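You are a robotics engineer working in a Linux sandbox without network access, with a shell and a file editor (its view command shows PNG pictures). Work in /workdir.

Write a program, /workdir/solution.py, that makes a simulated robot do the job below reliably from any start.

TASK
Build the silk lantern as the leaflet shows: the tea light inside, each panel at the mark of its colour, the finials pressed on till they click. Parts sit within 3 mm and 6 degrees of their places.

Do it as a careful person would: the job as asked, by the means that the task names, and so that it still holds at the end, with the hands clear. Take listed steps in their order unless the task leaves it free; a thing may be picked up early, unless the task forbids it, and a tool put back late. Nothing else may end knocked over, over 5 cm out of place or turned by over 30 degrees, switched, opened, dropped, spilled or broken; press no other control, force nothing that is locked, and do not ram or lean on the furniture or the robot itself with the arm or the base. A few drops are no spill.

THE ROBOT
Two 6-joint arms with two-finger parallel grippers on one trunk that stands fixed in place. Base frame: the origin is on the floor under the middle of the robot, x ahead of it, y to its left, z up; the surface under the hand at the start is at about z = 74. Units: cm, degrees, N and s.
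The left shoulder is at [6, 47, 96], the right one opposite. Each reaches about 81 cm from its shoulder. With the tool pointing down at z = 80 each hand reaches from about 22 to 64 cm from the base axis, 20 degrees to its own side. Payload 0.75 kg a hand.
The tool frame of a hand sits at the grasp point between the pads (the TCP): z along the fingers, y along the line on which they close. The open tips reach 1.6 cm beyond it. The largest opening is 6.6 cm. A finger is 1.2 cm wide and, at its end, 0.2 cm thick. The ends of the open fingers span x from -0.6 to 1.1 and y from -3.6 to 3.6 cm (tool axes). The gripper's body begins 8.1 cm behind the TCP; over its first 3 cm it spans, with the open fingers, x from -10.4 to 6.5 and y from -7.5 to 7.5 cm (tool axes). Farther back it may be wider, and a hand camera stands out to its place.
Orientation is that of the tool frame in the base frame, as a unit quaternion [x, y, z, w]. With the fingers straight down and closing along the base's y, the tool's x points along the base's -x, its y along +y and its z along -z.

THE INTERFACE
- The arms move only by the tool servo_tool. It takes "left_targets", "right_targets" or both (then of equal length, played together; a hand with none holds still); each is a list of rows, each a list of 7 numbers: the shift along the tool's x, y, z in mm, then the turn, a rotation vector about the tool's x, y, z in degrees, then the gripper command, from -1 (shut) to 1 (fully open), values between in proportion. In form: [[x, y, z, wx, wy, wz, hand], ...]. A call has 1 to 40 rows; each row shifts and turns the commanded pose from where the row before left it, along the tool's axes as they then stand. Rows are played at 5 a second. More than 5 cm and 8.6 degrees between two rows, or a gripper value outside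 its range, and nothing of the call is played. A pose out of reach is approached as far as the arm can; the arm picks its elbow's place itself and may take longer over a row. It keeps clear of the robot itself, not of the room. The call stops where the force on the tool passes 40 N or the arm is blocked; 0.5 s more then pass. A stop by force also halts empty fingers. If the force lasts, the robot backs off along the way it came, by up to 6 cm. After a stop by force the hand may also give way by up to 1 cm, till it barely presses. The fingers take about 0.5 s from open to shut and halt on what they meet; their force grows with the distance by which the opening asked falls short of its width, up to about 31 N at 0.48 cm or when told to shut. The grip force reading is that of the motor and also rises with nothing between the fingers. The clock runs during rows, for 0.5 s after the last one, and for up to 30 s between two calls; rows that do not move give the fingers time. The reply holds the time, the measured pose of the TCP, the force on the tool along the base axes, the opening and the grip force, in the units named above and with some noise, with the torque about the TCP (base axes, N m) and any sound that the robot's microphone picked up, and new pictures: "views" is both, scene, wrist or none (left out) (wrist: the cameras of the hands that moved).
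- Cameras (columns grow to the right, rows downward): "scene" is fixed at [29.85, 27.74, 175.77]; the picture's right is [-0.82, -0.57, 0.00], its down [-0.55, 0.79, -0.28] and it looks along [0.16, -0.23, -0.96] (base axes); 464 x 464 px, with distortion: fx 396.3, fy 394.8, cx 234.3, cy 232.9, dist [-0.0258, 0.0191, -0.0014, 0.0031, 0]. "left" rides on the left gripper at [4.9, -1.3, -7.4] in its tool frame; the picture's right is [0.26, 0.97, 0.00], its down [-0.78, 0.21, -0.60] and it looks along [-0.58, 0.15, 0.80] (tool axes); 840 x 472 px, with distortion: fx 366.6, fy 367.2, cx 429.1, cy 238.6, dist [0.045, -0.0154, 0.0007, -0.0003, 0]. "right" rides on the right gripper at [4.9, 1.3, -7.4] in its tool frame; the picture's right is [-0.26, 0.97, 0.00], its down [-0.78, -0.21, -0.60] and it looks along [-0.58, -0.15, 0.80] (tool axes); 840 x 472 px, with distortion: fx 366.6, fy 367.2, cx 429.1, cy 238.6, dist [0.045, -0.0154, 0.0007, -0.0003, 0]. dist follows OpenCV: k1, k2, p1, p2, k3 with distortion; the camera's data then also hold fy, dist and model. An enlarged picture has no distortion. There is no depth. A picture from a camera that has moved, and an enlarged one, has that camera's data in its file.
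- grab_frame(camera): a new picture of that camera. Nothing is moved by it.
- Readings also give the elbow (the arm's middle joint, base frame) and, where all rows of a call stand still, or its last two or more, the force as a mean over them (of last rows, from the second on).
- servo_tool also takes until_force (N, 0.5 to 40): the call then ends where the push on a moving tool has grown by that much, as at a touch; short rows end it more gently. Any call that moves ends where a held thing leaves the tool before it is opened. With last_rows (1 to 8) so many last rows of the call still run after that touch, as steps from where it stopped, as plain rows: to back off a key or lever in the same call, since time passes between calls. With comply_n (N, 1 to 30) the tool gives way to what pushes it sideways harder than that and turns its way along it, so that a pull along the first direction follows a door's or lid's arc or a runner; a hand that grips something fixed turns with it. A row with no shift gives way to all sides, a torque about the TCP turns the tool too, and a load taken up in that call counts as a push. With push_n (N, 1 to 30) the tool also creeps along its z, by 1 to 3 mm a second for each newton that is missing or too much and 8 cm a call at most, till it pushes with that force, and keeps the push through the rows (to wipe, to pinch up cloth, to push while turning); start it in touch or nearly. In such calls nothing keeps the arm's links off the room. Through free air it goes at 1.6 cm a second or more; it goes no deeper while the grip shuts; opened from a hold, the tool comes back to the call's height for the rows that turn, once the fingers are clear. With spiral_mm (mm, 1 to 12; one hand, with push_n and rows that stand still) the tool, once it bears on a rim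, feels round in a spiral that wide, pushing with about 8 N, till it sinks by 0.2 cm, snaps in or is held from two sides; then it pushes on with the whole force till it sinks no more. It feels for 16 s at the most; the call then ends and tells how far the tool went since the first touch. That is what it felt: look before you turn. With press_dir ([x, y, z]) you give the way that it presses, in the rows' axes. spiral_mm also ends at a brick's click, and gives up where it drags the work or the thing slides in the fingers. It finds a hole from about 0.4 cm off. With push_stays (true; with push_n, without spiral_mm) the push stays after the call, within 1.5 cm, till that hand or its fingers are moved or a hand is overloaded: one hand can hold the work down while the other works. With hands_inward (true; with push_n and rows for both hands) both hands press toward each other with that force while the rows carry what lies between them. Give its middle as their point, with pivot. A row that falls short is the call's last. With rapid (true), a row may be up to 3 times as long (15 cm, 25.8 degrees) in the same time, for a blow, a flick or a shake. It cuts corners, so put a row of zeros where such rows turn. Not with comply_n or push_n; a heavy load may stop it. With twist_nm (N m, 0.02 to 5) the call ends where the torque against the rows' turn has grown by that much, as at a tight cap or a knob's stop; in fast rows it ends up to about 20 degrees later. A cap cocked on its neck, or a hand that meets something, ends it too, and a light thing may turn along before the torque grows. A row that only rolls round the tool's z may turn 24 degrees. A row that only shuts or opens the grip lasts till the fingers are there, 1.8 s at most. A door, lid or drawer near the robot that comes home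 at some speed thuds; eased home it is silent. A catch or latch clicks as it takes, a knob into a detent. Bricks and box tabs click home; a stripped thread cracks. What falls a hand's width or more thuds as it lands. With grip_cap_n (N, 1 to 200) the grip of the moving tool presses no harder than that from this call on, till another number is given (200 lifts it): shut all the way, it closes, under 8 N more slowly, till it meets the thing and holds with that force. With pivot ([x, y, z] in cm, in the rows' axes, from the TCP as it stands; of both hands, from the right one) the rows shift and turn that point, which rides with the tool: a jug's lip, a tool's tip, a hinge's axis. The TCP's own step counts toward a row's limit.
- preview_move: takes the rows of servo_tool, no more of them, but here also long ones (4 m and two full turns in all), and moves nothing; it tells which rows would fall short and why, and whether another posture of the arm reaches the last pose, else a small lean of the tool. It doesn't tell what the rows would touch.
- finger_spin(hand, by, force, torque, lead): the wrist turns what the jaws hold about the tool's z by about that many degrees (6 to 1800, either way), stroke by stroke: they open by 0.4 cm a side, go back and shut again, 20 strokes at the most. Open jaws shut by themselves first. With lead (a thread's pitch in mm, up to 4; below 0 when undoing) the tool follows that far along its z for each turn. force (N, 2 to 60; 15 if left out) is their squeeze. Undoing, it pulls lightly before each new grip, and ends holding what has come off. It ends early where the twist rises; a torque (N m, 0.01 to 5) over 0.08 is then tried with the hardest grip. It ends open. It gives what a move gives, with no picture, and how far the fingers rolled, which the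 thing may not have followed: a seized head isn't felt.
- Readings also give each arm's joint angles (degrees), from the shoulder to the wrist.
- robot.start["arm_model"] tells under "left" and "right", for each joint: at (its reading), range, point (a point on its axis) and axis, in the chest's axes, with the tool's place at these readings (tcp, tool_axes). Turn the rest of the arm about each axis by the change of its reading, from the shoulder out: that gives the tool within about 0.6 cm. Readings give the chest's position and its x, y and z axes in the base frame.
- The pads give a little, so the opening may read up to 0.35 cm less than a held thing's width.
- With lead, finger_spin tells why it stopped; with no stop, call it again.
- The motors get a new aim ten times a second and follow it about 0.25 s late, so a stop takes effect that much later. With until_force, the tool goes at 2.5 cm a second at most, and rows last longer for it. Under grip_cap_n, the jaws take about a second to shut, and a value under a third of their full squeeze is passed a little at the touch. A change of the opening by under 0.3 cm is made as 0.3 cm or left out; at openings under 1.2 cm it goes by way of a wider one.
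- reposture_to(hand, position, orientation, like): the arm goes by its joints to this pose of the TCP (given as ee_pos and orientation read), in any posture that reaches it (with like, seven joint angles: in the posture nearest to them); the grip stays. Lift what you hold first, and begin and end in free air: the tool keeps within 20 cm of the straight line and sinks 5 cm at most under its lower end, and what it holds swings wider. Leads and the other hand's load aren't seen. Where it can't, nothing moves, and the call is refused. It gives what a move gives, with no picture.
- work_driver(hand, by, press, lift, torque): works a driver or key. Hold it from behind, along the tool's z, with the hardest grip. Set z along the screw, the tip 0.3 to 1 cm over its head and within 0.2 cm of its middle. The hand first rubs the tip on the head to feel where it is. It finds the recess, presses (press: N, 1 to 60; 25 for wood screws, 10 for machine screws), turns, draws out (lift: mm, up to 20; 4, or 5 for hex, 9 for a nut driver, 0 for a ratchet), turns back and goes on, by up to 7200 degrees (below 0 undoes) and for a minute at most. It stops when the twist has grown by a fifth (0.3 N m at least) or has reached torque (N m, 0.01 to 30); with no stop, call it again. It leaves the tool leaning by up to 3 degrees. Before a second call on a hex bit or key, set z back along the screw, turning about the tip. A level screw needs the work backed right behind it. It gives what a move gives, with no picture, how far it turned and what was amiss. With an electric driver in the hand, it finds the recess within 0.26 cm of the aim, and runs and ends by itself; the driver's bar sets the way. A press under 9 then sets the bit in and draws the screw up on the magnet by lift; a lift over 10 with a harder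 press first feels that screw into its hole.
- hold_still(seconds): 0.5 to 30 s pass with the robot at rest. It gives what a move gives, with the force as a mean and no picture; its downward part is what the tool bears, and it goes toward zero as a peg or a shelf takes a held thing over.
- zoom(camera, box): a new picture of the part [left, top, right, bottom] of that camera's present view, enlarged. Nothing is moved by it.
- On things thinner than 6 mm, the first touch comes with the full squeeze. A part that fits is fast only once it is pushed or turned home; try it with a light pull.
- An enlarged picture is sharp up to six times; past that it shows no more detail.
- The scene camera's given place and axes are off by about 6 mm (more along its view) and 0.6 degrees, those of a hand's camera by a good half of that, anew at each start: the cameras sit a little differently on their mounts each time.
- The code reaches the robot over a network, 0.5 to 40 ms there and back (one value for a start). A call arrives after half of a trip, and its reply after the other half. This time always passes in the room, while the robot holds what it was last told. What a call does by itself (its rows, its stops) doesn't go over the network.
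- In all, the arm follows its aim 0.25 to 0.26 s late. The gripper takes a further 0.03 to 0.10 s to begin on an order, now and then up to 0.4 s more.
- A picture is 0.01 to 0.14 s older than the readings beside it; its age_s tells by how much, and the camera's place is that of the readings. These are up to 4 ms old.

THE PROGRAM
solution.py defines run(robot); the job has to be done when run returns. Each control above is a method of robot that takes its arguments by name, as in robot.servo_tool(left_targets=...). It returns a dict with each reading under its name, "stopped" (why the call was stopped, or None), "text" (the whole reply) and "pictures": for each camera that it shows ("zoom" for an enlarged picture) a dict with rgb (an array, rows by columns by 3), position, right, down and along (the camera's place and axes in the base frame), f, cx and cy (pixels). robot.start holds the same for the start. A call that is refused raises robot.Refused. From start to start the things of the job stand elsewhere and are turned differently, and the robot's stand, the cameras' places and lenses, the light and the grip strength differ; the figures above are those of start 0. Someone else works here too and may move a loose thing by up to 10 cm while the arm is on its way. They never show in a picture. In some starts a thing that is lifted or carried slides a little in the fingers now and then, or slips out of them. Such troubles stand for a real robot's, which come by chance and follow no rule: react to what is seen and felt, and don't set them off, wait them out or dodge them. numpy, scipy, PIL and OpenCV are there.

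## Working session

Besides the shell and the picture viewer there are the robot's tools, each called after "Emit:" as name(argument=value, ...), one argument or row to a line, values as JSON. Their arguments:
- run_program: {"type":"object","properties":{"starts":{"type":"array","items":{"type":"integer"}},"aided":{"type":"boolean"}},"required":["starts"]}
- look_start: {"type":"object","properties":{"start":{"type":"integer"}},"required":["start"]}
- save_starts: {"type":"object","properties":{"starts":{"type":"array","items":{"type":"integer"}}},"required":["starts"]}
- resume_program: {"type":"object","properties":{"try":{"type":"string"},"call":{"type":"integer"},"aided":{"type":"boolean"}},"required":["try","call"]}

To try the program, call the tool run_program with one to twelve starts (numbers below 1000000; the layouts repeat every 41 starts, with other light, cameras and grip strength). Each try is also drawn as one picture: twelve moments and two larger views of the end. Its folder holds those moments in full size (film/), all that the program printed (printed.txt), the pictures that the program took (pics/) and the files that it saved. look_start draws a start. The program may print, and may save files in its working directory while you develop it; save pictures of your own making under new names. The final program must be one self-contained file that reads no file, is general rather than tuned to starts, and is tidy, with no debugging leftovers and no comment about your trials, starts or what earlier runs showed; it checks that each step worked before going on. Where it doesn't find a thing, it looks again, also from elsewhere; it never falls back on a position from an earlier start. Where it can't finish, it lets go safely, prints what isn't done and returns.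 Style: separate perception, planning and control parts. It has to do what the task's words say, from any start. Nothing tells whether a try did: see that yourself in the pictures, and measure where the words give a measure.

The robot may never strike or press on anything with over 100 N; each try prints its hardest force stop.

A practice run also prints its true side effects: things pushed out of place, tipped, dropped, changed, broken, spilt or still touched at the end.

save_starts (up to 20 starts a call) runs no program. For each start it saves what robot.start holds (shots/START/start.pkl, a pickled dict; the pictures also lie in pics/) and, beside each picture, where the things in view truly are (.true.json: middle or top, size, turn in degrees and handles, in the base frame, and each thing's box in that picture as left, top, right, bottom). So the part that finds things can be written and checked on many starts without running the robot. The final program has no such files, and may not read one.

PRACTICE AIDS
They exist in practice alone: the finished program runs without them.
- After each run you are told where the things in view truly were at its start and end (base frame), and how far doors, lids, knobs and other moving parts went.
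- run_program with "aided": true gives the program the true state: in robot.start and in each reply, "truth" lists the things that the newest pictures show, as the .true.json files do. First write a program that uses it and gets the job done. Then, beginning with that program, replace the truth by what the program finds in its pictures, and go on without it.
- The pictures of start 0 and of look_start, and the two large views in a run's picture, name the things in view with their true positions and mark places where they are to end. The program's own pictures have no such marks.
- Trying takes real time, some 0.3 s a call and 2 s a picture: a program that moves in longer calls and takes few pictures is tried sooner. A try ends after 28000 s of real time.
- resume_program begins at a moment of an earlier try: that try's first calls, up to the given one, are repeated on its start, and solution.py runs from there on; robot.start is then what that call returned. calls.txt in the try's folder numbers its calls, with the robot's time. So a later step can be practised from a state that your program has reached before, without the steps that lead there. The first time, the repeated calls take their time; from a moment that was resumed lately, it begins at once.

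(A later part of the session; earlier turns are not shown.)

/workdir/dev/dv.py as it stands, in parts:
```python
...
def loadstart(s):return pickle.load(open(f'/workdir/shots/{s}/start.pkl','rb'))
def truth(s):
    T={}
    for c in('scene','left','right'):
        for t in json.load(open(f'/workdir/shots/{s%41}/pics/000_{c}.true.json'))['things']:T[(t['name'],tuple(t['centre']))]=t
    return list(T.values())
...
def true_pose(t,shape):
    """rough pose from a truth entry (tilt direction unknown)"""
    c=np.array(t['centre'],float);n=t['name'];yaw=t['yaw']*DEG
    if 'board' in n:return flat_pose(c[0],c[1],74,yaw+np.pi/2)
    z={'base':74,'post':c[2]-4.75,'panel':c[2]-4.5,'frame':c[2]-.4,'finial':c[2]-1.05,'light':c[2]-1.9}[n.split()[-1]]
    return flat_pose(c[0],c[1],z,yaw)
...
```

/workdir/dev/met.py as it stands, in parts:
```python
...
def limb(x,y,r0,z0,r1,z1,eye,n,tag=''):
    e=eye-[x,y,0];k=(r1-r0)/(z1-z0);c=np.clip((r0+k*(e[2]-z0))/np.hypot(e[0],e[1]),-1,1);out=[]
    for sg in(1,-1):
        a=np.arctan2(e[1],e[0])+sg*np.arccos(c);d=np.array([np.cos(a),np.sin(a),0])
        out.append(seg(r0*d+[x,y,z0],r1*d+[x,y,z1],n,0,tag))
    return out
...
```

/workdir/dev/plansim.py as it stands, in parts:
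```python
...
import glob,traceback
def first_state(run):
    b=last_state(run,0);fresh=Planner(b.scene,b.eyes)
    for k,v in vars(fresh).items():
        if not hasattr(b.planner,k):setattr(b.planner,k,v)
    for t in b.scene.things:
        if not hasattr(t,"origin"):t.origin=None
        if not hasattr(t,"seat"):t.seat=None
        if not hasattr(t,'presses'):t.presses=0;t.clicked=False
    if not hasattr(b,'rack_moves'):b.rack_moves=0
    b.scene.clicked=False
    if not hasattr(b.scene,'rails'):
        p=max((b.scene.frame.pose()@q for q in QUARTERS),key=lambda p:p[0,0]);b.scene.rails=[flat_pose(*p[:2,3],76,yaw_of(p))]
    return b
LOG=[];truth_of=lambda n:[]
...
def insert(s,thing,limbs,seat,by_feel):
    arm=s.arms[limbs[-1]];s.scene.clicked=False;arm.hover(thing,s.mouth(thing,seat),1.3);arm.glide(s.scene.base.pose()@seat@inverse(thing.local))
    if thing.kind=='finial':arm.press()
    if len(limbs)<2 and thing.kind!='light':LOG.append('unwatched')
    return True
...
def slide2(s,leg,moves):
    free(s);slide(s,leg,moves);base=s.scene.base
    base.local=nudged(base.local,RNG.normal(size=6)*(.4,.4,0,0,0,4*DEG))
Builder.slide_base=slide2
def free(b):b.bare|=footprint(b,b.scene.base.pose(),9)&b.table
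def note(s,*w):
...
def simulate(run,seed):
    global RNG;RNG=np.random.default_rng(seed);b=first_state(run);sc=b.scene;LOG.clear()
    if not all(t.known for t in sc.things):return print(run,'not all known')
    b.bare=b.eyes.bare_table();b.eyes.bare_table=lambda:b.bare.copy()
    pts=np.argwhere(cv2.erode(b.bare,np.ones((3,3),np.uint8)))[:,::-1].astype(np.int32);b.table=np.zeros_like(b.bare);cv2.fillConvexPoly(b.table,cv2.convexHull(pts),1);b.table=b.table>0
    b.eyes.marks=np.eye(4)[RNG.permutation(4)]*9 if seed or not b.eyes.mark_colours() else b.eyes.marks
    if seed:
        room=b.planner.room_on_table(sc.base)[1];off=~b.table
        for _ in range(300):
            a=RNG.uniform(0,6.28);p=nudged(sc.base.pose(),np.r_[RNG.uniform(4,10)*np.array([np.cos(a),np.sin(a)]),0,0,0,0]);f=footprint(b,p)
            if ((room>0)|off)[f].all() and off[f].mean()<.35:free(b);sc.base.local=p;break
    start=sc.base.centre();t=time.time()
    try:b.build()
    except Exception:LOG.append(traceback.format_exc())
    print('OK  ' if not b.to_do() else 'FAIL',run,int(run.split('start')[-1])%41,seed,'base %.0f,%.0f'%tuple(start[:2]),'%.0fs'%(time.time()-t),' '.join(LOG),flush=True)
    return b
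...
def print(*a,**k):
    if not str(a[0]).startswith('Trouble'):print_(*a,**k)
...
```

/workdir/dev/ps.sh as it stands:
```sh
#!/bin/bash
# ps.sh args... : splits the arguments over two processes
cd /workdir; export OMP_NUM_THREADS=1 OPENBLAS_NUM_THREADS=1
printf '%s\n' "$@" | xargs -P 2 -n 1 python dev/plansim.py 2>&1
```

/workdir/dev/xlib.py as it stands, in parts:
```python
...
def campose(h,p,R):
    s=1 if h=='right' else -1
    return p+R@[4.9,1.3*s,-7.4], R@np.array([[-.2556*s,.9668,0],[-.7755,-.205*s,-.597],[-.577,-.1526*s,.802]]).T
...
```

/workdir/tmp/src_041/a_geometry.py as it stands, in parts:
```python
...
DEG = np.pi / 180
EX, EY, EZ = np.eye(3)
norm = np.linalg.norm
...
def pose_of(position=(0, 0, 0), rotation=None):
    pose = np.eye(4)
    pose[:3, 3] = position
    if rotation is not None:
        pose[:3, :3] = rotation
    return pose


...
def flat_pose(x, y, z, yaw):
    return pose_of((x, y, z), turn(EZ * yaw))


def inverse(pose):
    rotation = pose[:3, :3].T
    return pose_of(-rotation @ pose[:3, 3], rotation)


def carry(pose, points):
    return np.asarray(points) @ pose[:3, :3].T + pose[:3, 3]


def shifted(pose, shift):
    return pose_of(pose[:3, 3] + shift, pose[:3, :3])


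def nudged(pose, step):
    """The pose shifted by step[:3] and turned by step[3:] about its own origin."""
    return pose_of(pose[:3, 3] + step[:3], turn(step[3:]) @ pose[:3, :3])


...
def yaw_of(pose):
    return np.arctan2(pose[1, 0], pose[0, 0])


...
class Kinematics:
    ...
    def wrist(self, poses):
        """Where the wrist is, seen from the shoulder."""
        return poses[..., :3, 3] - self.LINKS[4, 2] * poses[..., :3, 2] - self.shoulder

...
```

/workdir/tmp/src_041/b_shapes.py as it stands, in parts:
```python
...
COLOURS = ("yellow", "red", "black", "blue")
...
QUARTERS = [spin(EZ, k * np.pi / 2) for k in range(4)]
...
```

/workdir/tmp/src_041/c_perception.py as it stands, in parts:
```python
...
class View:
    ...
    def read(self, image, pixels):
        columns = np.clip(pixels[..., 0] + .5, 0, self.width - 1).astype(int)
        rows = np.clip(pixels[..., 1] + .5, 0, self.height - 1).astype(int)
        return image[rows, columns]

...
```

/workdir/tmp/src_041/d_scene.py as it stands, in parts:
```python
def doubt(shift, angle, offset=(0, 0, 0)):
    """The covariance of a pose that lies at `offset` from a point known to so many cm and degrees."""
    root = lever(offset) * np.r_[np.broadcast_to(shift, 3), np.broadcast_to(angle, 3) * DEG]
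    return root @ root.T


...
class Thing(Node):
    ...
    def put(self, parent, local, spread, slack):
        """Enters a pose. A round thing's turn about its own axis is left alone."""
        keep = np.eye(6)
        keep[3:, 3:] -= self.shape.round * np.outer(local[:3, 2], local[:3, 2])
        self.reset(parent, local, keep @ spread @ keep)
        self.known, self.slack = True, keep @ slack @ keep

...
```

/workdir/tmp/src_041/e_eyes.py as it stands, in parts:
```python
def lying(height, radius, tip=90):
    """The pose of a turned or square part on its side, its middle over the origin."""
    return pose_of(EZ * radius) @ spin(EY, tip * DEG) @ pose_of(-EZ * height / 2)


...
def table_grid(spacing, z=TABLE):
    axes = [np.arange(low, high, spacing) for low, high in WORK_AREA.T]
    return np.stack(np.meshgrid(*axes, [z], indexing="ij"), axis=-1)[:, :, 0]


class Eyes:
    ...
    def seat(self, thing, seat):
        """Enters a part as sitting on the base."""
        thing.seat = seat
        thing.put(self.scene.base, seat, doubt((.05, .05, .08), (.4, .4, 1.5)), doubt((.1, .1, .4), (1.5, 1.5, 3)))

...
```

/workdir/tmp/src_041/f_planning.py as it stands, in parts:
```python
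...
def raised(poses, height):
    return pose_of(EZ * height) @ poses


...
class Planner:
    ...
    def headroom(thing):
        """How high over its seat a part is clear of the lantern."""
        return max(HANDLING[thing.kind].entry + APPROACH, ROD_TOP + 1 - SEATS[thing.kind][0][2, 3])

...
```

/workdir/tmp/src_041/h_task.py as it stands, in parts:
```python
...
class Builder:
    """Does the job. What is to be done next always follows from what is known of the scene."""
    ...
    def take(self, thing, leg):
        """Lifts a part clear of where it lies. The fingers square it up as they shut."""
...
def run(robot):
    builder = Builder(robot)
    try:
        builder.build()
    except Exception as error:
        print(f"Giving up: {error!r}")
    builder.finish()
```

View /workdir/tmp/a.png

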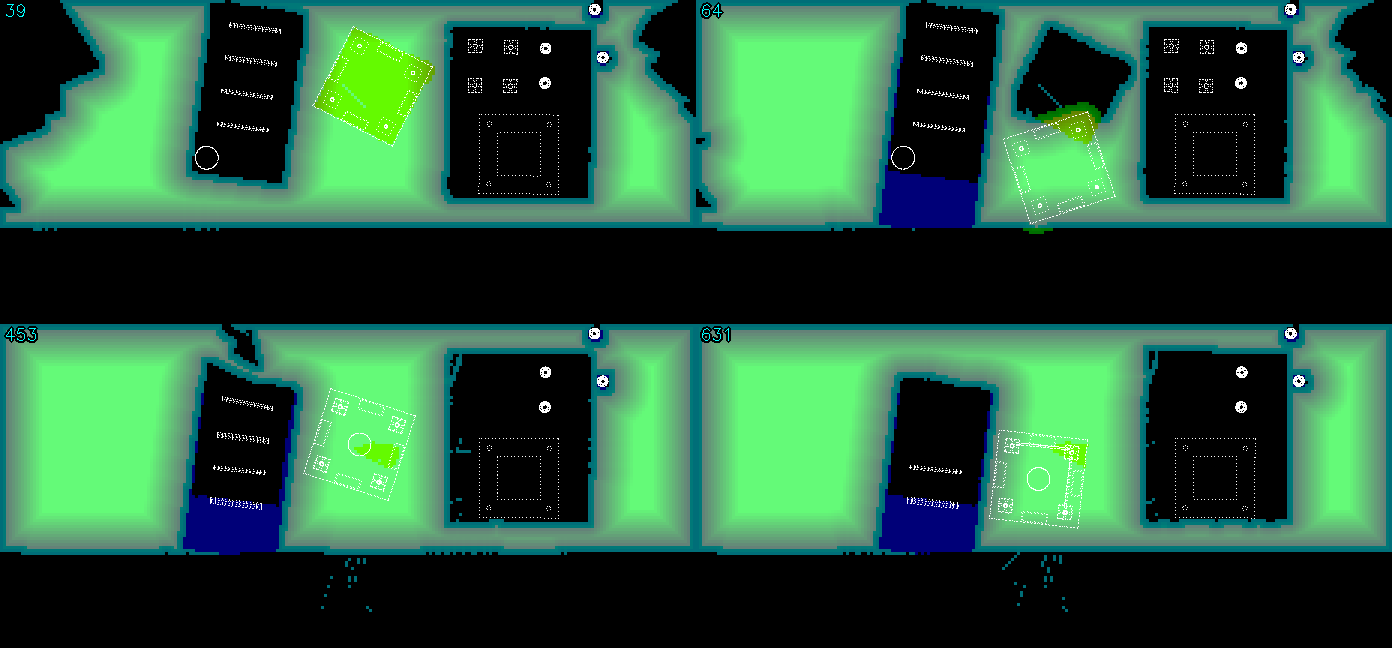

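```bash
cd /workdir && cat dev/ed.py; diff -rq src tmp/src_041; for r in runs/*; do ls $r/state_* >/dev/null 2>&1 && echo -n "$(basename $r):$(( ${r##*start} % 41 )) "; done; echo
RUNS=$(for r in runs/*; do ls $r/state_* >/dev/null 2>&1 && basename $r; done); echo $RUNS > tmp/R.txt; (time bash dev/ps.sh $RUNS) > tmp/o1.txt 2>&1; cut -c1-330 tmp/o1.txt
```

```text
def sub(p,a,b,n=1):
    s=open('/workdir/src/'+p).read()
    assert s.count(a)>=1,(p,a)
    assert n==0 or s.count(a)==n,(p,a,s.count(a))
    open('/workdir/src/'+p,'w').write(s.replace(a,b))
def cut(p,a,b,new=''):
    s=open('/workdir/src/'+p).read();i=s.index(a);j=s.index(b,i) if b else len(s)
    open('/workdir/src/'+p,'w').write(s[:i]+new+s[j:])
014_start0:0 015_start0:0 016_start0:0 035_start6174:24 043_start7043:32 043_start7048:37 043_start7050:39 
Traceback (most recent call last):
  File "/workdir/dev/plansim.py", line 76, in <module>
    for seed in (seeds or '0').split(','):simulate(run,int(seed))
                                          ~~~~~~~~^^^^^^^^^^^^^^^
  File "/workdir/dev/plansim.py", line 68, in simulate
    print('OK  ' if not b.to_do() else 'FAIL',run,int(run.split('start')[-1])%41,seed,'base %.0f,%.0f'%tuple(start[:2]),'%.0fs'%(time.time()-t),' '.join(LOG),flush=True)
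                        ~~~~~~~^^
  File "/workdir/src/h_task.py", line 427, in to_do
    loose = [thing for thing in self.scene.things if not self.scene.is_seated(thing)
                                                         ~~~~~~~~~~~~~~~~~~~~^^^^^^^
  File "/workdir/src/d_scene.py", line 201, in is_seated
    return any(self.sits(thing, seat) for seat in SEATS.get(thing.kind, ()))
  File "/workdir/src/d_scene.py", line 201, in <genexpr>
    return any(self.sits(thing, seat) for seat in SEATS.get(thing.kind, ()))
               ~~~~~~~~~^^^^^^^^^^^^^
  File "/workdir/src/d_scene.py", line 197, in sits
    allowed = (2, 2, np.pi) if thing.settled else (.55, .33, 5.5 * DEG)
                               ^^^^^^^^^^^^^
AttributeError: 'Thing' object has no attribute 'settled'
Traceback (most recent call last):
  File "/workdir/dev/plansim.py", line 76, in <module>
    for seed in (seeds or '0').split(','):simulate(run,int(seed))
                                          ~~~~~~~~^^^^^^^^^^^^^^^
  File "/workdir/dev/plansim.py", line 68, in simulate
    print('OK  ' if not b.to_do() else 'FAIL',run,int(run.split('start')[-1])%41,seed,'base %.0f,%.0f'%tuple(start[:2]),'%.0fs'%(time.time()-t),' '.join(LOG),flush=True)
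                        ~~~~~~~^^
  File "/workdir/src/h_task.py", line 427, in to_do
    loose = [thing for thing in self.scene.things if not self.scene.is_seated(thing)
                                                         ~~~~~~~~~~~~~~~~~~~~^^^^^^^
  File "/workdir/src/d_scene.py", line 201, in is_seated
    return any(self.sits(thing, seat) for seat in SEATS.get(thing.kind, ()))
  File "/workdir/src/d_scene.py", line 201, in <genexpr>
    return any(self.sits(thing, seat) for seat in SEATS.get(thing.kind, ()))
               ~~~~~~~~~^^^^^^^^^^^^^
  File "/workdir/src/d_scene.py", line 197, in sits
    allowed = (2, 2, np.pi) if thing.settled else (.55, .33, 5.5 * DEG)
                               ^^^^^^^^^^^^^
AttributeError: 'Thing' object has no attribute 'settled'
Traceback (most recent call last):
  File "/workdir/dev/plansim.py", line 76, in <module>
    for seed in (seeds or '0').split(','):simulate(run,int(seed))
                                          ~~~~~~~~^^^^^^^^^^^^^^^
  File "/workdir/dev/plansim.py", line 68, in simulate
    print('OK  ' if not b.to_do() else 'FAIL',run,int(run.split('start')[-1])%41,seed,'base %.0f,%.0f'%tuple(start[:2]),'%.0fs'%(time.time()-t),' '.join(LOG),flush=True)
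                        ~~~~~~~^^
  File "/workdir/src/h_task.py", line 427, in to_do
    loose = [thing for thing in self.scene.things if not self.scene.is_seated(thing)
                                                         ~~~~~~~~~~~~~~~~~~~~^^^^^^^
  File "/workdir/src/d_scene.py", line 201, in is_seated
    return any(self.sits(thing, seat) for seat in SEATS.get(thing.kind, ()))
  File "/workdir/src/d_scene.py", line 201, in <genexpr>
    return any(self.sits(thing, seat) for seat in SEATS.get(thing.kind, ()))
               ~~~~~~~~~^^^^^^^^^^^^^
  File "/workdir/src/d_scene.py", line 197, in sits
    allowed = (2, 2, np.pi) if thing.settled else (.55, .33, 5.5 * DEG)
                               ^^^^^^^^^^^^^
AttributeError: 'Thing' object has no attribute 'settled'
FAIL 035_start6174 24 0 base 40,6 3s posL+8:0 posR+30:3 posR+30:3 posR+38:5 Traceback (most recent call last):
  File "/workdir/dev/plansim.py", line 66, in simulate
    try:b.build()
        ~~~~~~~^^
  File "/workdir/src/h_task.py", line 489, in build
    self.step(self.to_do()[0])
    ~~~~~~~~~^^^^^^^^^^^^^^^^^
  File "/workdir/src/h_task.py", line 463, in step
    self.site_base(kind)
    ~~~~~~~~~~~~~~^^^^^^
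  File "/workdir/src/h_task.py", line 219, in site_base
    plan = self.planner.sliding(jobs)
  File "/workdir/src/f_planning.py", line 315, in sliding
    present, *costs = self.awkwardness(np.array([start, *(way[-1] for _, way, _ in options)]), jobs)
                      ~~~~~~~~~~~~~~~~^^^^^^^^^^^^^^^^^^^^^^^^^^^^^^^^^^^^^^^^^^^^^^^^^^^^^^^^^^^^^^
  File "/workdir/src/f_planning.py", line 273, in awkwardness
    goals, extras = bases @ seat, self.blocked_holds(thing, holds) + handicaps
                                  ~~~~~~~~~~~~~~~~~~~~~~~~~~~~~~~~~^~~~~~~~~~~
ValueError: operands could not be broadcast together with shapes (12,15) (17,) 

OK   043_start7043 32 0 base 38,10 16s SLIDE(34,4,-0) ligL-0:0 SLIDE(32,3,3) posR+30:4 posR+8:1 posR+15:1 posR+15:1 panL-0:1 panL-0:0 panL-0:0 panL-0:0 fraR-0:0 finR-20:2 finR-10:1 finR-20:1 finR-32:2
OK   043_start7048 37 0 base 57,-4 18s SLIDE(43,-4,7) !!no way to bring a tea light to its place SLIDE(42,-7,-1) SLIDE(43,-8,2) ligL-0:9* ligR-10:5* posR+22:2 posR-8:0 posR-15:1 posR+22:1 DRAW SLIDE(43,0,-17) panL+30:3 panL+40:6 panL-0:1 DRAW panL-10:1 SLIDE(48,-7,12) fraR-0:0 finR-32:2 finR-20:1 unwatched finR-20:2 finR-10:3 un
OK   043_start7050 39 0 base 58,11 17s SLIDE(40,9,25) ligL-0:0 posR+22:7* posL+22:2 posR+38:5 posR+30:4 posR+30:3 panL-0:0 panL+20:2 panL-0:0 panL-0:1 fraR-0:6* fraR+20:2 finR-45:5 !!the finial has not clicked finR-32:4 !!the finial has not clicked finR-20:4 finR-10:3

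real	0m34.509s
user	0m56.012s
sys	0m0.749s
```

```bash
cd /workdir && ls shots | wc -l; ls shots | sort -n | tr '\n' ' '; python - <<'E'
exec(open('/workdir/dev/dv.py').read())
for t in truth(37):print(t)
E
sed -n 1,75p src/e_eyes.py
```

```text
43
0 1 2 3 4 5 6 7 8 9 10 11 12 13 14 15 16 17 18 19 20 21 22 23 24 25 26 27 28 29 30 31 32 33 34 35 36 37 38 39 40 41 78 {'name': 'lantern base', 'centre': [57.1, -4.3, 80.3], 'size': [14.8, 14.8, 12.6], 'yaw': -117.0, 'tilt': 0, 'foot_top_z': [74.0, 86.6], 'box': [637, -4, 859, 146]}
{'name': 'grooved post', 'centre': [57.2, -21.3, 79.5], 'size': [2.2, 2.2, 9.5], 'yaw': -91.0, 'tilt': 0, 'foot_top_z': [74.8, 84.3], 'box': [534, 144, 579, 222]}
{'name': 'grooved post', 'centre': [63.7, -21.4, 79.5], 'size': [2.2, 2.2, 9.5], 'yaw': -91.0, 'tilt': 0, 'foot_top_z': [74.8, 84.3], 'box': [544, 202, 598, 280]}
{'name': 'grooved post', 'centre': [57.1, -27.3, 79.5], 'size': [2.2, 2.2, 9.5], 'yaw': -91.0, 'tilt': 0, 'foot_top_z': [74.8, 84.3], 'box': [474, 161, 516, 241]}
{'name': 'grooved post', 'centre': [63.6, -27.4, 79.5], 'size': [2.2, 2.2, 9.5], 'yaw': -91.0, 'tilt': 0, 'foot_top_z': [74.8, 84.3], 'box': [494, 234, 529, 294]}
{'name': 'battery tea light', 'centre': [45.3, 23.3, 76.7], 'size': [3.8, 3.8, 3.8], 'yaw': -11.0, 'tilt': 0, 'foot_top_z': [74.8, 78.6]}
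{'name': 'red silk panel', 'centre': [55.9, 16.7, 79.3], 'size': [8.5, 0.3, 9.0], 'yaw': -98.0, 'tilt': 2, 'foot_top_z': [74.8, 83.8]}
{'name': 'blue silk panel', 'centre': [66.8, 15.2, 79.3], 'size': [8.5, 0.3, 9.0], 'yaw': -98.0, 'tilt': 2, 'foot_top_z': [74.8, 83.8]}
{'name': 'black silk panel', 'centre': [61.3, 16.0, 79.3], 'size': [8.5, 0.3, 9.0], 'yaw': -98.0, 'tilt': 2, 'foot_top_z': [74.8, 83.8]}
{'name': 'yellow silk panel', 'centre': [50.4, 17.4, 79.3], 'size': [8.5, 0.3, 9.0], 'yaw': -98.0, 'tilt': 2, 'foot_top_z': [74.8, 83.8]}
{'name': 'lantern top frame', 'centre': [45.8, -28.7, 76.4], 'size': [13.2, 13.2, 0.8], 'yaw': -91.0, 'tilt': 0, 'foot_top_z': [76.0, 76.8], 'box': [325, -1, 536, 164]}
{'name': 'gold finial', 'centre': [57.5, -33.0, 75.8], 'size': [1.8, 1.8, 2.1], 'yaw': 89.0, 'tilt': 0, 'foot_top_z': [74.8, 76.9], 'box': [427, 185, 444, 208]}
{'name': 'gold finial', 'centre': [63.3, -33.1, 75.8], 'size': [1.8, 1.8, 2.1], 'yaw': 89.0, 'tilt': 0, 'foot_top_z': [74.8, 76.9], 'box': [443, 228, 459, 250]}
{'name': 'gold finial', 'centre': [61.9, -42.8, 75.0], 'size': [1.8, 1.8, 2.1], 'yaw': 161.0, 'tilt': 0, 'foot_top_z': [74.0, 76.1], 'box': [361, 236, 377, 257]}
{'name': 'gold finial', 'centre': [69.9, -41.3, 75.0], 'size': [1.8, 1.8, 2.1], 'yaw': 17.0, 'tilt': 0, 'foot_top_z': [74.0, 76.1], 'box': [398, 281, 412, 300]}
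{'name': 'post board', 'centre': [52.6, -28.8, 75.2], 'size': [23.0, 28.0, 2.4], 'yaw': -91.0, 'tilt': 0, 'foot_top_z': [74.0, 76.4], 'box': [273, -2, 590, 269]}


def lying(height, radius, tip=90):
    """The pose of a turned or square part on its side, its middle over the origin."""
    return pose_of(EZ * radius) @ spin(EY, tip * DEG) @ pose_of(-EZ * height / 2)


# The ways in which a thing may rest on the table or on a board: the pose, the doubt in its height
# and in its tilt, and a handicap for the unusual ones.
Rest = namedtuple("Rest", "pose height tilt odds", defaults=(0,))
FLAT, SEATED = Rest(np.eye(4), .02, .1), Rest(np.eye(4), .3, 1.5)
ON_RAILS = Rest(pose_of(EZ * (BOARD_THICK + RAIL_HEIGHT)), .2, 1)
RAISED = pose_of(EZ * BOARD_THICK / 2)
RESTS = {"base": [FLAT],
         "light": [Rest(RAISED, .5, 14), Rest(RAISED @ lying(1.9, 1.9), .5, 10, -.06)],
         "post": [Rest(RAISED, .4, .1), Rest(RAISED @ lying(POST_HEIGHT, 1.1), .5, 5, -.04)],
         "panel": [Rest(pose_of(EZ * BOARD_THICK), .05, 2)],
         "frame": [ON_RAILS, Rest(RAISED, .5, 4, -.04)],
         "finial": [Rest(RAISED, .4, .1), Rest(RAISED @ lying(2.1, .9), .4, 4, -.03),
                    Rest(RAISED @ lying(2.1, 1.2, 125), .3, 12, -.06)]}
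Trial = namedtuple("Trial", "score pose rest fits")
CONFIRMED = {"panel": .68}
WORK_AREA = np.array([(18, -58), (72, 58)])


def resting(pose, rest):
    """The pose of a thing that rests in that way at the same place."""
    return flat_pose(*pose[:2, 3], TABLE, yaw_of(pose)) @ rest.pose


def flat_poses(cloud, z):
    """Poses from rows of x, y and yaw."""
    poses = np.tile(np.eye(4), (len(cloud), 1, 1))
    poses[:, :3, :3] = Rotation.from_rotvec(np.outer(cloud[:, 2], EZ)).as_matrix()
    poses[:, :2, 3], poses[:, 2, 3] = cloud[:, :2], z
    return poses


def table_grid(spacing, z=TABLE):
    axes = [np.arange(low, high, spacing) for low, high in WORK_AREA.T]
    return np.stack(np.meshgrid(*axes, [z], indexing="ij"), axis=-1)[:, :, 0]


class Eyes:
    """Turns pictures into knowledge of the scene."""

    CELL = .5

    def __init__(self, scene):
        self.scene, self.rng = scene, np.random.default_rng(0)
        self.lenses, self.table_views = {}, []
        self.marks = np.zeros((4, len(COLOURS)))

    def view(self, limb, picture):
        """Prepares a picture; the open fingers in the first one tell how the camera is mounted."""
        view, scene, first = View(picture), self.scene, self.lenses.get(limb.name)
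        view.limb, view.joints, view.confirms = limb, limb.joints, set()
        if not first:
            fitter = Fitter(view, Gripper.shape(limb.gap))
            fit = fitter.locate(*scene.expect(limb.camera, limb.fingers), self.rng)
            if fit and fit.matched > .7:
                scene.absorb(limb.camera, limb.fingers, fit)
            self.lenses[limb.name] = view
        tool = inverse(limb.camera.local)
        for side in (1, -1):
            for sections in (Gripper.FINGER, Gripper.KNUCKLE):
                view.cover(carry(tool, Gripper.corners(sections, limb.gap, side)))
        fingers = [(.8, side * (limb.gap / 2 + .3), z) for side in (1, -1) for z in (0, -1, -2)]
        view.balance(first and first.reference, view.project(carry(tool, fingers)))
        self.table_views.append((limb, limb.joints, np.packbits(view.pixels_of("table"), axis=1)))
        return view

    @contextmanager
    def back_to(self, view):
        """Within this block the arm is taken to stand as it did for the picture."""
```

```bash
cd /workdir && python - <<'E'
s=open('dev/plansim.py').read()
s=s.replace("def first_state(run):\n","""def synthetic(n):
    st=loadstart(n);robot=type('R',(),{'start':st})();b=Builder(robot);sc=b.scene;T=truth(n);left={'post':list(sc.posts),'finial':list(sc.finials)}
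    cells=table_grid(b.eyes.CELL);p=st['pictures']['scene'];q=carry(inverse(campose(p)),cells);px=np.round(q[...,:2]/q[...,2:]*p['f']+(p['cx'],p['cy'])).astype(int).clip(0,463)
    rgb=p['rgb'][px[...,1],px[...,0]].astype(float)+1;green=(np.log(rgb[...,1]/rgb[...,0])>np.median(np.log(rgb[70:,:,1]/rgb[70:,:,0]))-.07)&(rgb[...,1]>70)
    edge=cells[np.argmax(green[:,70:160].mean(1)>.15),0,0];bare=(cells[...,0]>=edge)&(np.abs(cells[...,1])<52)
    def block(pose,half):
        nonlocal bare;bare&=~(np.abs(carry(inverse(pose),cells)[...,:2])<half).all(-1)
    for t in T:
        n=t['name'];k=n.split()[-1]
        if k=='board':block(flat_pose(*t['centre'],t['yaw']*DEG),np.array(t['size'][:2])/2+.3);continue
        th={'lantern base':sc.base,'battery tea light':sc.light,'lantern top frame':sc.frame}.get(n) or (sc.panels[n.split()[0]] if k=='panel' else left[k].pop())
        pose=true_pose(t,th.shape)
        if t['tilt']>45 and k=='finial':pose=flat_pose(*t['centre'][:2],t['centre'][2]-.9,t['yaw']*DEG)@lying(2.1,.9)
        if k=='panel':rack=flat_pose(*np.mean([u['centre'] for u in T if 'silk' in u['name']],0),t['yaw']*DEG+np.pi/2)@pose_of(-EX*2.7);block(rack,np.array([14.3,7.8]))
        th.put(None,pose,doubt(.05,.5),doubt(.2,2))
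    block(sc.base.pose(),np.array([7.7,7.7]));bare=bare.astype(np.uint8);b.eyes.bare_table=lambda:bare.copy()
    p=max((sc.frame.pose()@q for q in QUARTERS),key=lambda p:p[0,0]);sc.rails=[flat_pose(*p[:2,3],76,yaw_of(p))]
    yaw=yaw_of(sc.base.pose());b.eyes.marks=np.eye(4)[[COLOURS.index(c) for c in ('blue','black','yellow','red')]]*9;LOG.append('edge%.0f'%edge)
    return b
def first_state(run):
    if run.startswith('start'):return synthetic(int(run[5:]))
""")
s=s.replace("b=first_state(run);sc=b.scene;LOG.clear()","LOG.clear();b=first_state(run);sc=b.scene")
s=s.replace("(.4,.4,0,0,0,4*DEG))","(.6,.6,0,0,0,7*DEG))")
s=s.replace("def free(b):","""take=Builder.take
def take2(s,thing,leg):
    take(s,thing,leg);pads=pose_of((.3,0,.95));thing.local=nudged(pads,RNG.normal(size=6)*(.15,0,.08,0,2*DEG,0))@inverse(pads)@thing.local
Builder.take=take2
put_in=Builder.put_in
def put_in2(s,thing,limb,seat):
    base=s.scene.base;old=base.local;base.local=shifted(old,RNG.normal(size=3)*(.4,.4,0));n=len(LOG)
    try:put_in(s,thing,limb,seat)
    except Trouble:raise
    else:
        base.local=old;top=raised(old@seat@inverse(HELD[0]),s.planner.headroom(thing));spare=limb.kinematics.SPAN-norm(limb.kinematics.wrist(top))
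        if spare<1.2:LOG.append('[spare%.1f]'%spare)
Builder.put_in=put_in2;HELD=[0]
def free(b):""")
s=s.replace("arm=s.arms[limbs[-1]];s.scene.clicked=False;","HELD[0]=thing.local;arm=s.arms[limbs[-1]];s.scene.clicked=False;")
open('dev/plansim.py','w').write(s)
E
(time bash dev/ps.sh $(for i in $(seq 0 40); do echo start$i; done)) > tmp/o1.txt 2>&1; grep -c ^OK tmp/o1.txt; sed 's/ start[0-9]*//; s/!!the finial has not clicked //g; s/unwatched //g; s/no way to bring a //g; s/ to its place//g' tmp/o1.txt | cut -c1-260
```

```text
36
OK   0 0 base 48,-1 18s edge24 SLIDE(34,-2,160) ligL-0:0 posR+15:1 posR-8:1 [spare0.9] posR-0:0 posR+8:0 SLIDE(34,5,174) panL-0:0 panL-0:0 panL-0:0 panL-0:0 fraR-0:0 finR-32:2 finR-20:1 finR-10:1 finR-45:6
OK   1 0 base 47,2 18s edge25 SLIDE(34,-1,174) ligL-0:0 posR+22:2 posR-8:1 posR-0:0 posR-8:0 SLIDE(35,5,166) panL-0:0 panL-0:0 panL-0:0 panL-0:0 fraR-0:0 finR-32:2 finR-20:1 finR-10:1 finR-0:9* finR-45:5
start2 not all known
OK   3 0 base 33,13 17s edge18 SLIDE(28,2,97) ligL-0:0 posR+22:2 [spare0.9] posR+8:0 posR+8:0 posR+8:1 panL-0:0 panL-0:0 panL-0:0 panL-0:0 fraR-0:0 finR-20:1 finR-10:1 finR-10:1 finR-10:1
OK   4 0 base 50,-2 18s edge22 SLIDE(33,-2,62) ligL-0:0 posR-15:1 posR-8:1 posR-0:0 posR-0:0 SLIDE(33,3,83) panL-0:0 panL-0:0 panL-0:0 panL-10:1 fraR-0:0 finR-20:1 finR-20:1 finR-10:1 finR-10:1
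OK   5 0 base 44,13 14s edge18 SLIDE(29,11,109) ligL-0:0 posL+22:2 posR+30:3 posR+30:3 posR+22:2 panL-0:0 panL-0:0 panL-0:0 panL-0:0 fraR+10:1 finR-32:4 [spare0.9] finR-20:1 finR-20:1 finR-10:1
OK   6 0 base 45,6 18s edge24 SLIDE(33,3,-82) ligL-0:0 SLIDE(32,-1,-91) posR+15:1 posR-8:0 posR-8:0 posR+15:1 SLIDE(31,4,-101) panL-0:0 panL-0:0 panL-0:0 panL-0:0 fraR-0:0 finR-20:1 finR-10:1 finR-10:1 finR-45:5
OK   8 0 base 49,-2 14s edge25 SLIDE(34,0,-89) ligL-0:0 posR+22:2 [spare0.7] posR+8:0 posR+8:1 posR-0:0 panL-0:0 panL-0:0 panL-10:1 panL+30:3 fraR-0:0 finR-20:1 finR-10:1 finR-10:1 finR-10:1
OK   7 0 base 45,0 19s edge29 SLIDE(38,3,179) ligL-0:0 SLIDE(39,-1,173) posR+22:3 [spare0.9] posR+15:1 posR-8:0 posR+15:1 DRAW SLIDE(38,2,179) SLIDE(39,5,-179) panL-0:1 panL+20:1 panL-0:0 DRAW panL-0:0 SLIDE(42,-7,168) fraR-0:0 finR-20:1 finR-10:1 finR-10:1 fi
start9 not all known
OK   10 0 base 54,4 18s edge18 SLIDE(29,2,-84) ligL-0:0 posR+22:2 [spare0.6] posR+8:0 posR+8:1 posR+8:1 panL-0:0 panL-0:0 panL-0:0 panL-0:1 fraR-0:0 finR-20:1 finR-10:1 finR-10:1 finR-10:1
OK   11 0 base 52,2 18s edge23 SLIDE(33,-0,78) ligL-0:0 posR+22:1 posR-15:1 posR-8:0 posR+15:1 panL+20:2 panL-10:1 panL-0:0 panL-0:0 fraR-0:0 finR-20:1 finR-10:1 finR-10:1 finR-10:1
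OK   13 0 base 39,9 16s edge24 SLIDE(33,3,-0) ligL-0:0 posR+30:3 [spare1.1] posR+8:0 posR+15:1 posR+15:1 panL-0:0 panL-10:1 panL-0:0 panL-0:0 fraR-0:0 finR-20:2 finR-10:1 finR-10:1 finR-10:1
OK   12 0 base 50,-2 19s edge29 SLIDE(39,-2,-110) SLIDE(39,-1,-104) ligL-0:2 [spare0.5] SLIDE(38,-3,-96) posR+22:2 posR+15:1 posR-8:0 posR+15:1 SLIDE(38,-0,-89) panL-0:0 panL-0:0 panL+20:1 panL+40:5 fraR-0:0 finR-20:1 finR-10:1 finR-10:1 finR-10:1
OK   14 0 base 48,1 14s edge30 SLIDE(40,-0,-16) SLIDE(39,1,-6) ligL-0:0 SLIDE(39,-1,-2) posR+30:3 posR+15:1 posR+15:1 posR+15:1 panL-0:0 panL+30:3 panL-0:0 panL+30:3 fraR-0:0 finR-20:1 finR-10:1 finR-10:1 finR-10:1
OK   15 0 base 47,1 18s edge24 SLIDE(33,1,-1) ligL-0:0 posR+22:3 [spare0.2] posR+8:0 posR+15:1 posR+8:0 panL-0:0 panL+20:1 panL-0:0 panL-0:0 fraR-0:0 finR-20:1 finR-10:1 finR-45:6 finR-0:9* finR-45:5
OK   16 0 base 48,7 19s edge24 SLIDE(33,1,-180) ligL-0:0 posR+22:2 [spare0.3] posR+8:0 posR+15:1 posR+15:1 panL-0:0 panL-0:0 panL+20:2 panL-0:0 fraR-0:0 finR-20:1 finR-10:1 finR-10:1 finR-10:1
start18 not all known
OK   17 0 base 45,0 17s edge24 SLIDE(34,-0,84) ligL-0:0 posR+22:2 posR+15:1 posR-0:0 posR-0:0 panL+20:2 [spare1.2] panL-10:1 panL-0:0 panL-0:1 fraR-0:0 finR-20:1 finR-10:1 finR-10:1 finR-10:1
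OK   19 0 base 52,3 16s edge24 SLIDE(34,1,-102) ligL-0:0 posR+22:2 posR-15:1 posR-8:0 posR+8:0 panL-0:0 panL-0:0 panL-10:1 panL+20:1 fraR-0:0 finR-20:1 finR-10:1 finR-10:1 finR-10:1
start21 not all known
OK   20 0 base 47,3 17s edge22 SLIDE(32,0,-4) ligL-0:0 posR+22:1 posR-8:1 posR-8:0 posR+8:0 panL-0:0 panL+20:2 panL-0:0 panL-0:1 fraR-0:0 finR-20:1 finR-10:1 finR-10:1 finR-10:1
start23 not all known
OK   22 0 base 44,12 17s edge24 SLIDE(33,2,93) ligL-0:0 posR+30:3 posR+8:1 posR+15:1 posR+22:2 panL+20:2 panL-0:0 panL-0:0 panL-0:0 fraR-0:0 finR-20:1 finR-10:1 finR-10:1 finR-10:1
OK   24 0 base 54,9 18s edge26 SLIDE(35,3,176) ligL-0:0 posR+30:4 [spare0.2] posR+22:2 posR+22:2 posR+30:5 panL-0:0 panL-0:0 panL-10:1 panL-0:1 fraR-0:0 finR-32:2 finR-20:1 finR-45:5 finR+65:10* finR-45:5
OK   25 0 base 48,12 16s edge20 SLIDE(37,11,77) SLIDE(31,11,96) ligL-0:0 SLIDE(29,10,89) posL+30:4 posR-0:4* posL-0:0 posR+15:1 posR+22:2 panL-0:0 panL-0:0 panL-0:0 panL-0:0 fraR-0:1 finR-32:3 finR-32:2 finR-10:1 finR-10:1
OK   26 0 base 38,2 15s edge18 SLIDE(28,0,83) ligL-0:0 posR+15:1 posR-8:0 posR-0:0 posR-0:0 panL-10:1 panL-0:0 panL-0:0 panL-0:0 fraR-0:0 finR-10:1 finR-10:1 finR-10:1 finR-10:1
OK   27 0 base 54,11 18s edge18 SLIDE(29,3,-156) ligL-0:0 posR+30:3 posR+22:2 posR+22:2 posR+38:6 panL-0:0 panL-0:0 panL-0:0 panL-0:0 fraR-0:0 finR-20:1 finR-10:1 finR-10:1 finR-10:1
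OK   28 0 base 41,2 15s edge20 SLIDE(29,1,95) ligL-0:0 posR+22:1 posR-0:0 posR-8:0 posR-0:0 panL+20:1 panL-0:0 panL-0:0 panL-0:0 fraR-0:0 finR-20:1 finR-10:1 finR-10:1 finR-10:1
OK   29 0 base 47,9 17s edge18 SLIDE(28,6,-175) ligL-0:1 SLIDE(27,5,-179) posR+22:2 posR-15:1 posR-8:0 posR+8:1 panL-0:0 panL-0:0 panL-0:0 panL-0:0 fraR-0:0 finR-20:1 finR-10:1 finR-10:1 finR-45:5
OK   30 0 base 45,-1 18s edge23 SLIDE(33,1,85) ligL-0:0 posR+22:2 [spare1.1] posR+15:1 posR-8:0 posR-8:0 panL+20:2 panL+10:1 panL-0:0 panL-10:1 fraR-0:0 finR-20:1 finR-10:1 finR-10:1 finR-10:1
OK   32 0 base 38,10 16s edge24 SLIDE(34,2,91) ligL-0:0 posR+30:3 posR+8:0 posR+15:1 posR+15:1 panL+20:2 panL-0:0 panL-0:0 panL-0:0 fraR-0:0 finR-20:1 finR-10:1 finR-10:1 finR-10:1
OK   31 0 base 48,11 26s edge24 SLIDE(35,8,75) ligL-0:0 SLIDE(33,6,84) posL+22:3 posR+22:3 [spare1.0] posR+15:1 posR+30:3 panL-0:0 panL-0:0 panL-0:0 panL-0:0 fraR-0:0 finR-32:2 finR-20:1 finR-10:1 finR-10:1
OK   33 0 base 48,-3 16s edge28 SLIDE(37,1,-86) ligL-0:0 posR+30:4 [spare0.4] posR+15:1 posR+15:1 posR+8:1 DRAW panL+30:4 [spare1.0] panL-10:1 panL-0:0 DRAW panL-0:0 fraR-0:0 finR-20:2 finR-10:1 finR-10:1 finR-45:5
OK   34 0 base 44,2 17s edge28 SLIDE(38,0,173) ligL-0:0 posR+30:3 [spare1.0] posR+15:1 posR-8:1 posR+15:1 DRAW panL-0:1 panL+30:3 panL-0:0 DRAW panL+20:2 fraR-0:0 finR-20:2 finR-20:1 finR-10:1 finR-10:1
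OK   35 0 base 44,-2 16s edge19 SLIDE(31,-1,162) ligL-0:0 posR+15:1 posR-8:0 posR-0:0 posR-0:0 panL-10:1 panL-0:0 panL+20:1 panL-0:0 fraR-0:0 finR-10:1 finR-10:1 finR-10:1 finR-10:1
OK   36 0 base 44,12 16s edge28 SLIDE(37,3,3) ligL-0:0 posR+38:5 [spare0.9] posR+30:3 posR+30:3 posR+46:8 panL-0:0 panL+20:2 panL-0:0 panL+10:1 fraR-0:0 finR-32:2 finR-10:1 finR-20:1 finR-20:1
OK   37 0 base 57,-4 17s edge20 SLIDE(32,1,165) ligL-0:0 posR+22:2 posR-15:1 posR+15:1 posR+15:1 DRAW panL+20:2 panL-10:1 panL-0:0 DRAW panL-10:1 fraR-0:0 finR-20:1 finR-10:1 finR-10:1 finR-20:1
OK   38 0 base 54,13 18s edge30 SLIDE(40,5,-11) ligL-0:0 SLIDE(38,4,-1) posR+38:5 posR+22:2 posR+22:2 posR+38:6 panL-0:0 panL+20:1 panL-0:0 panL+20:1 fraR-0:0 finR-32:2 finR-20:1 finR-20:1 finR-20:1
OK   39 0 base 57,11 17s edge28 SLIDE(39,3,78) ligL-0:0 SLIDE(37,2,84) posR+30:3 posR+22:2 posR+15:1 posR+30:3 panL+20:1 panL-10:1 panL-0:0 panL+10:1 fraR-0:0 finR-20:2 [spare0.5] finR-20:1 finR-10:1 finR-20:1
OK   40 0 base 56,-3 18s edge30 SLIDE(41,-0,18) ligL-0:4 [spare0.6] SLIDE(38,-6,1) SLIDE(39,-3,-9) posR+22:2 posR-15:1 posR-8:0 posR+15:1 SLIDE(38,0,-4) panL-0:0 panL+30:3 panL-0:0 panL+20:2 fraR-0:0 finR-20:2 finR-10:1 finR-10:1 finR-10:1

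real	5m30.583s
user	10m42.896s
sys	0m2.793s
```

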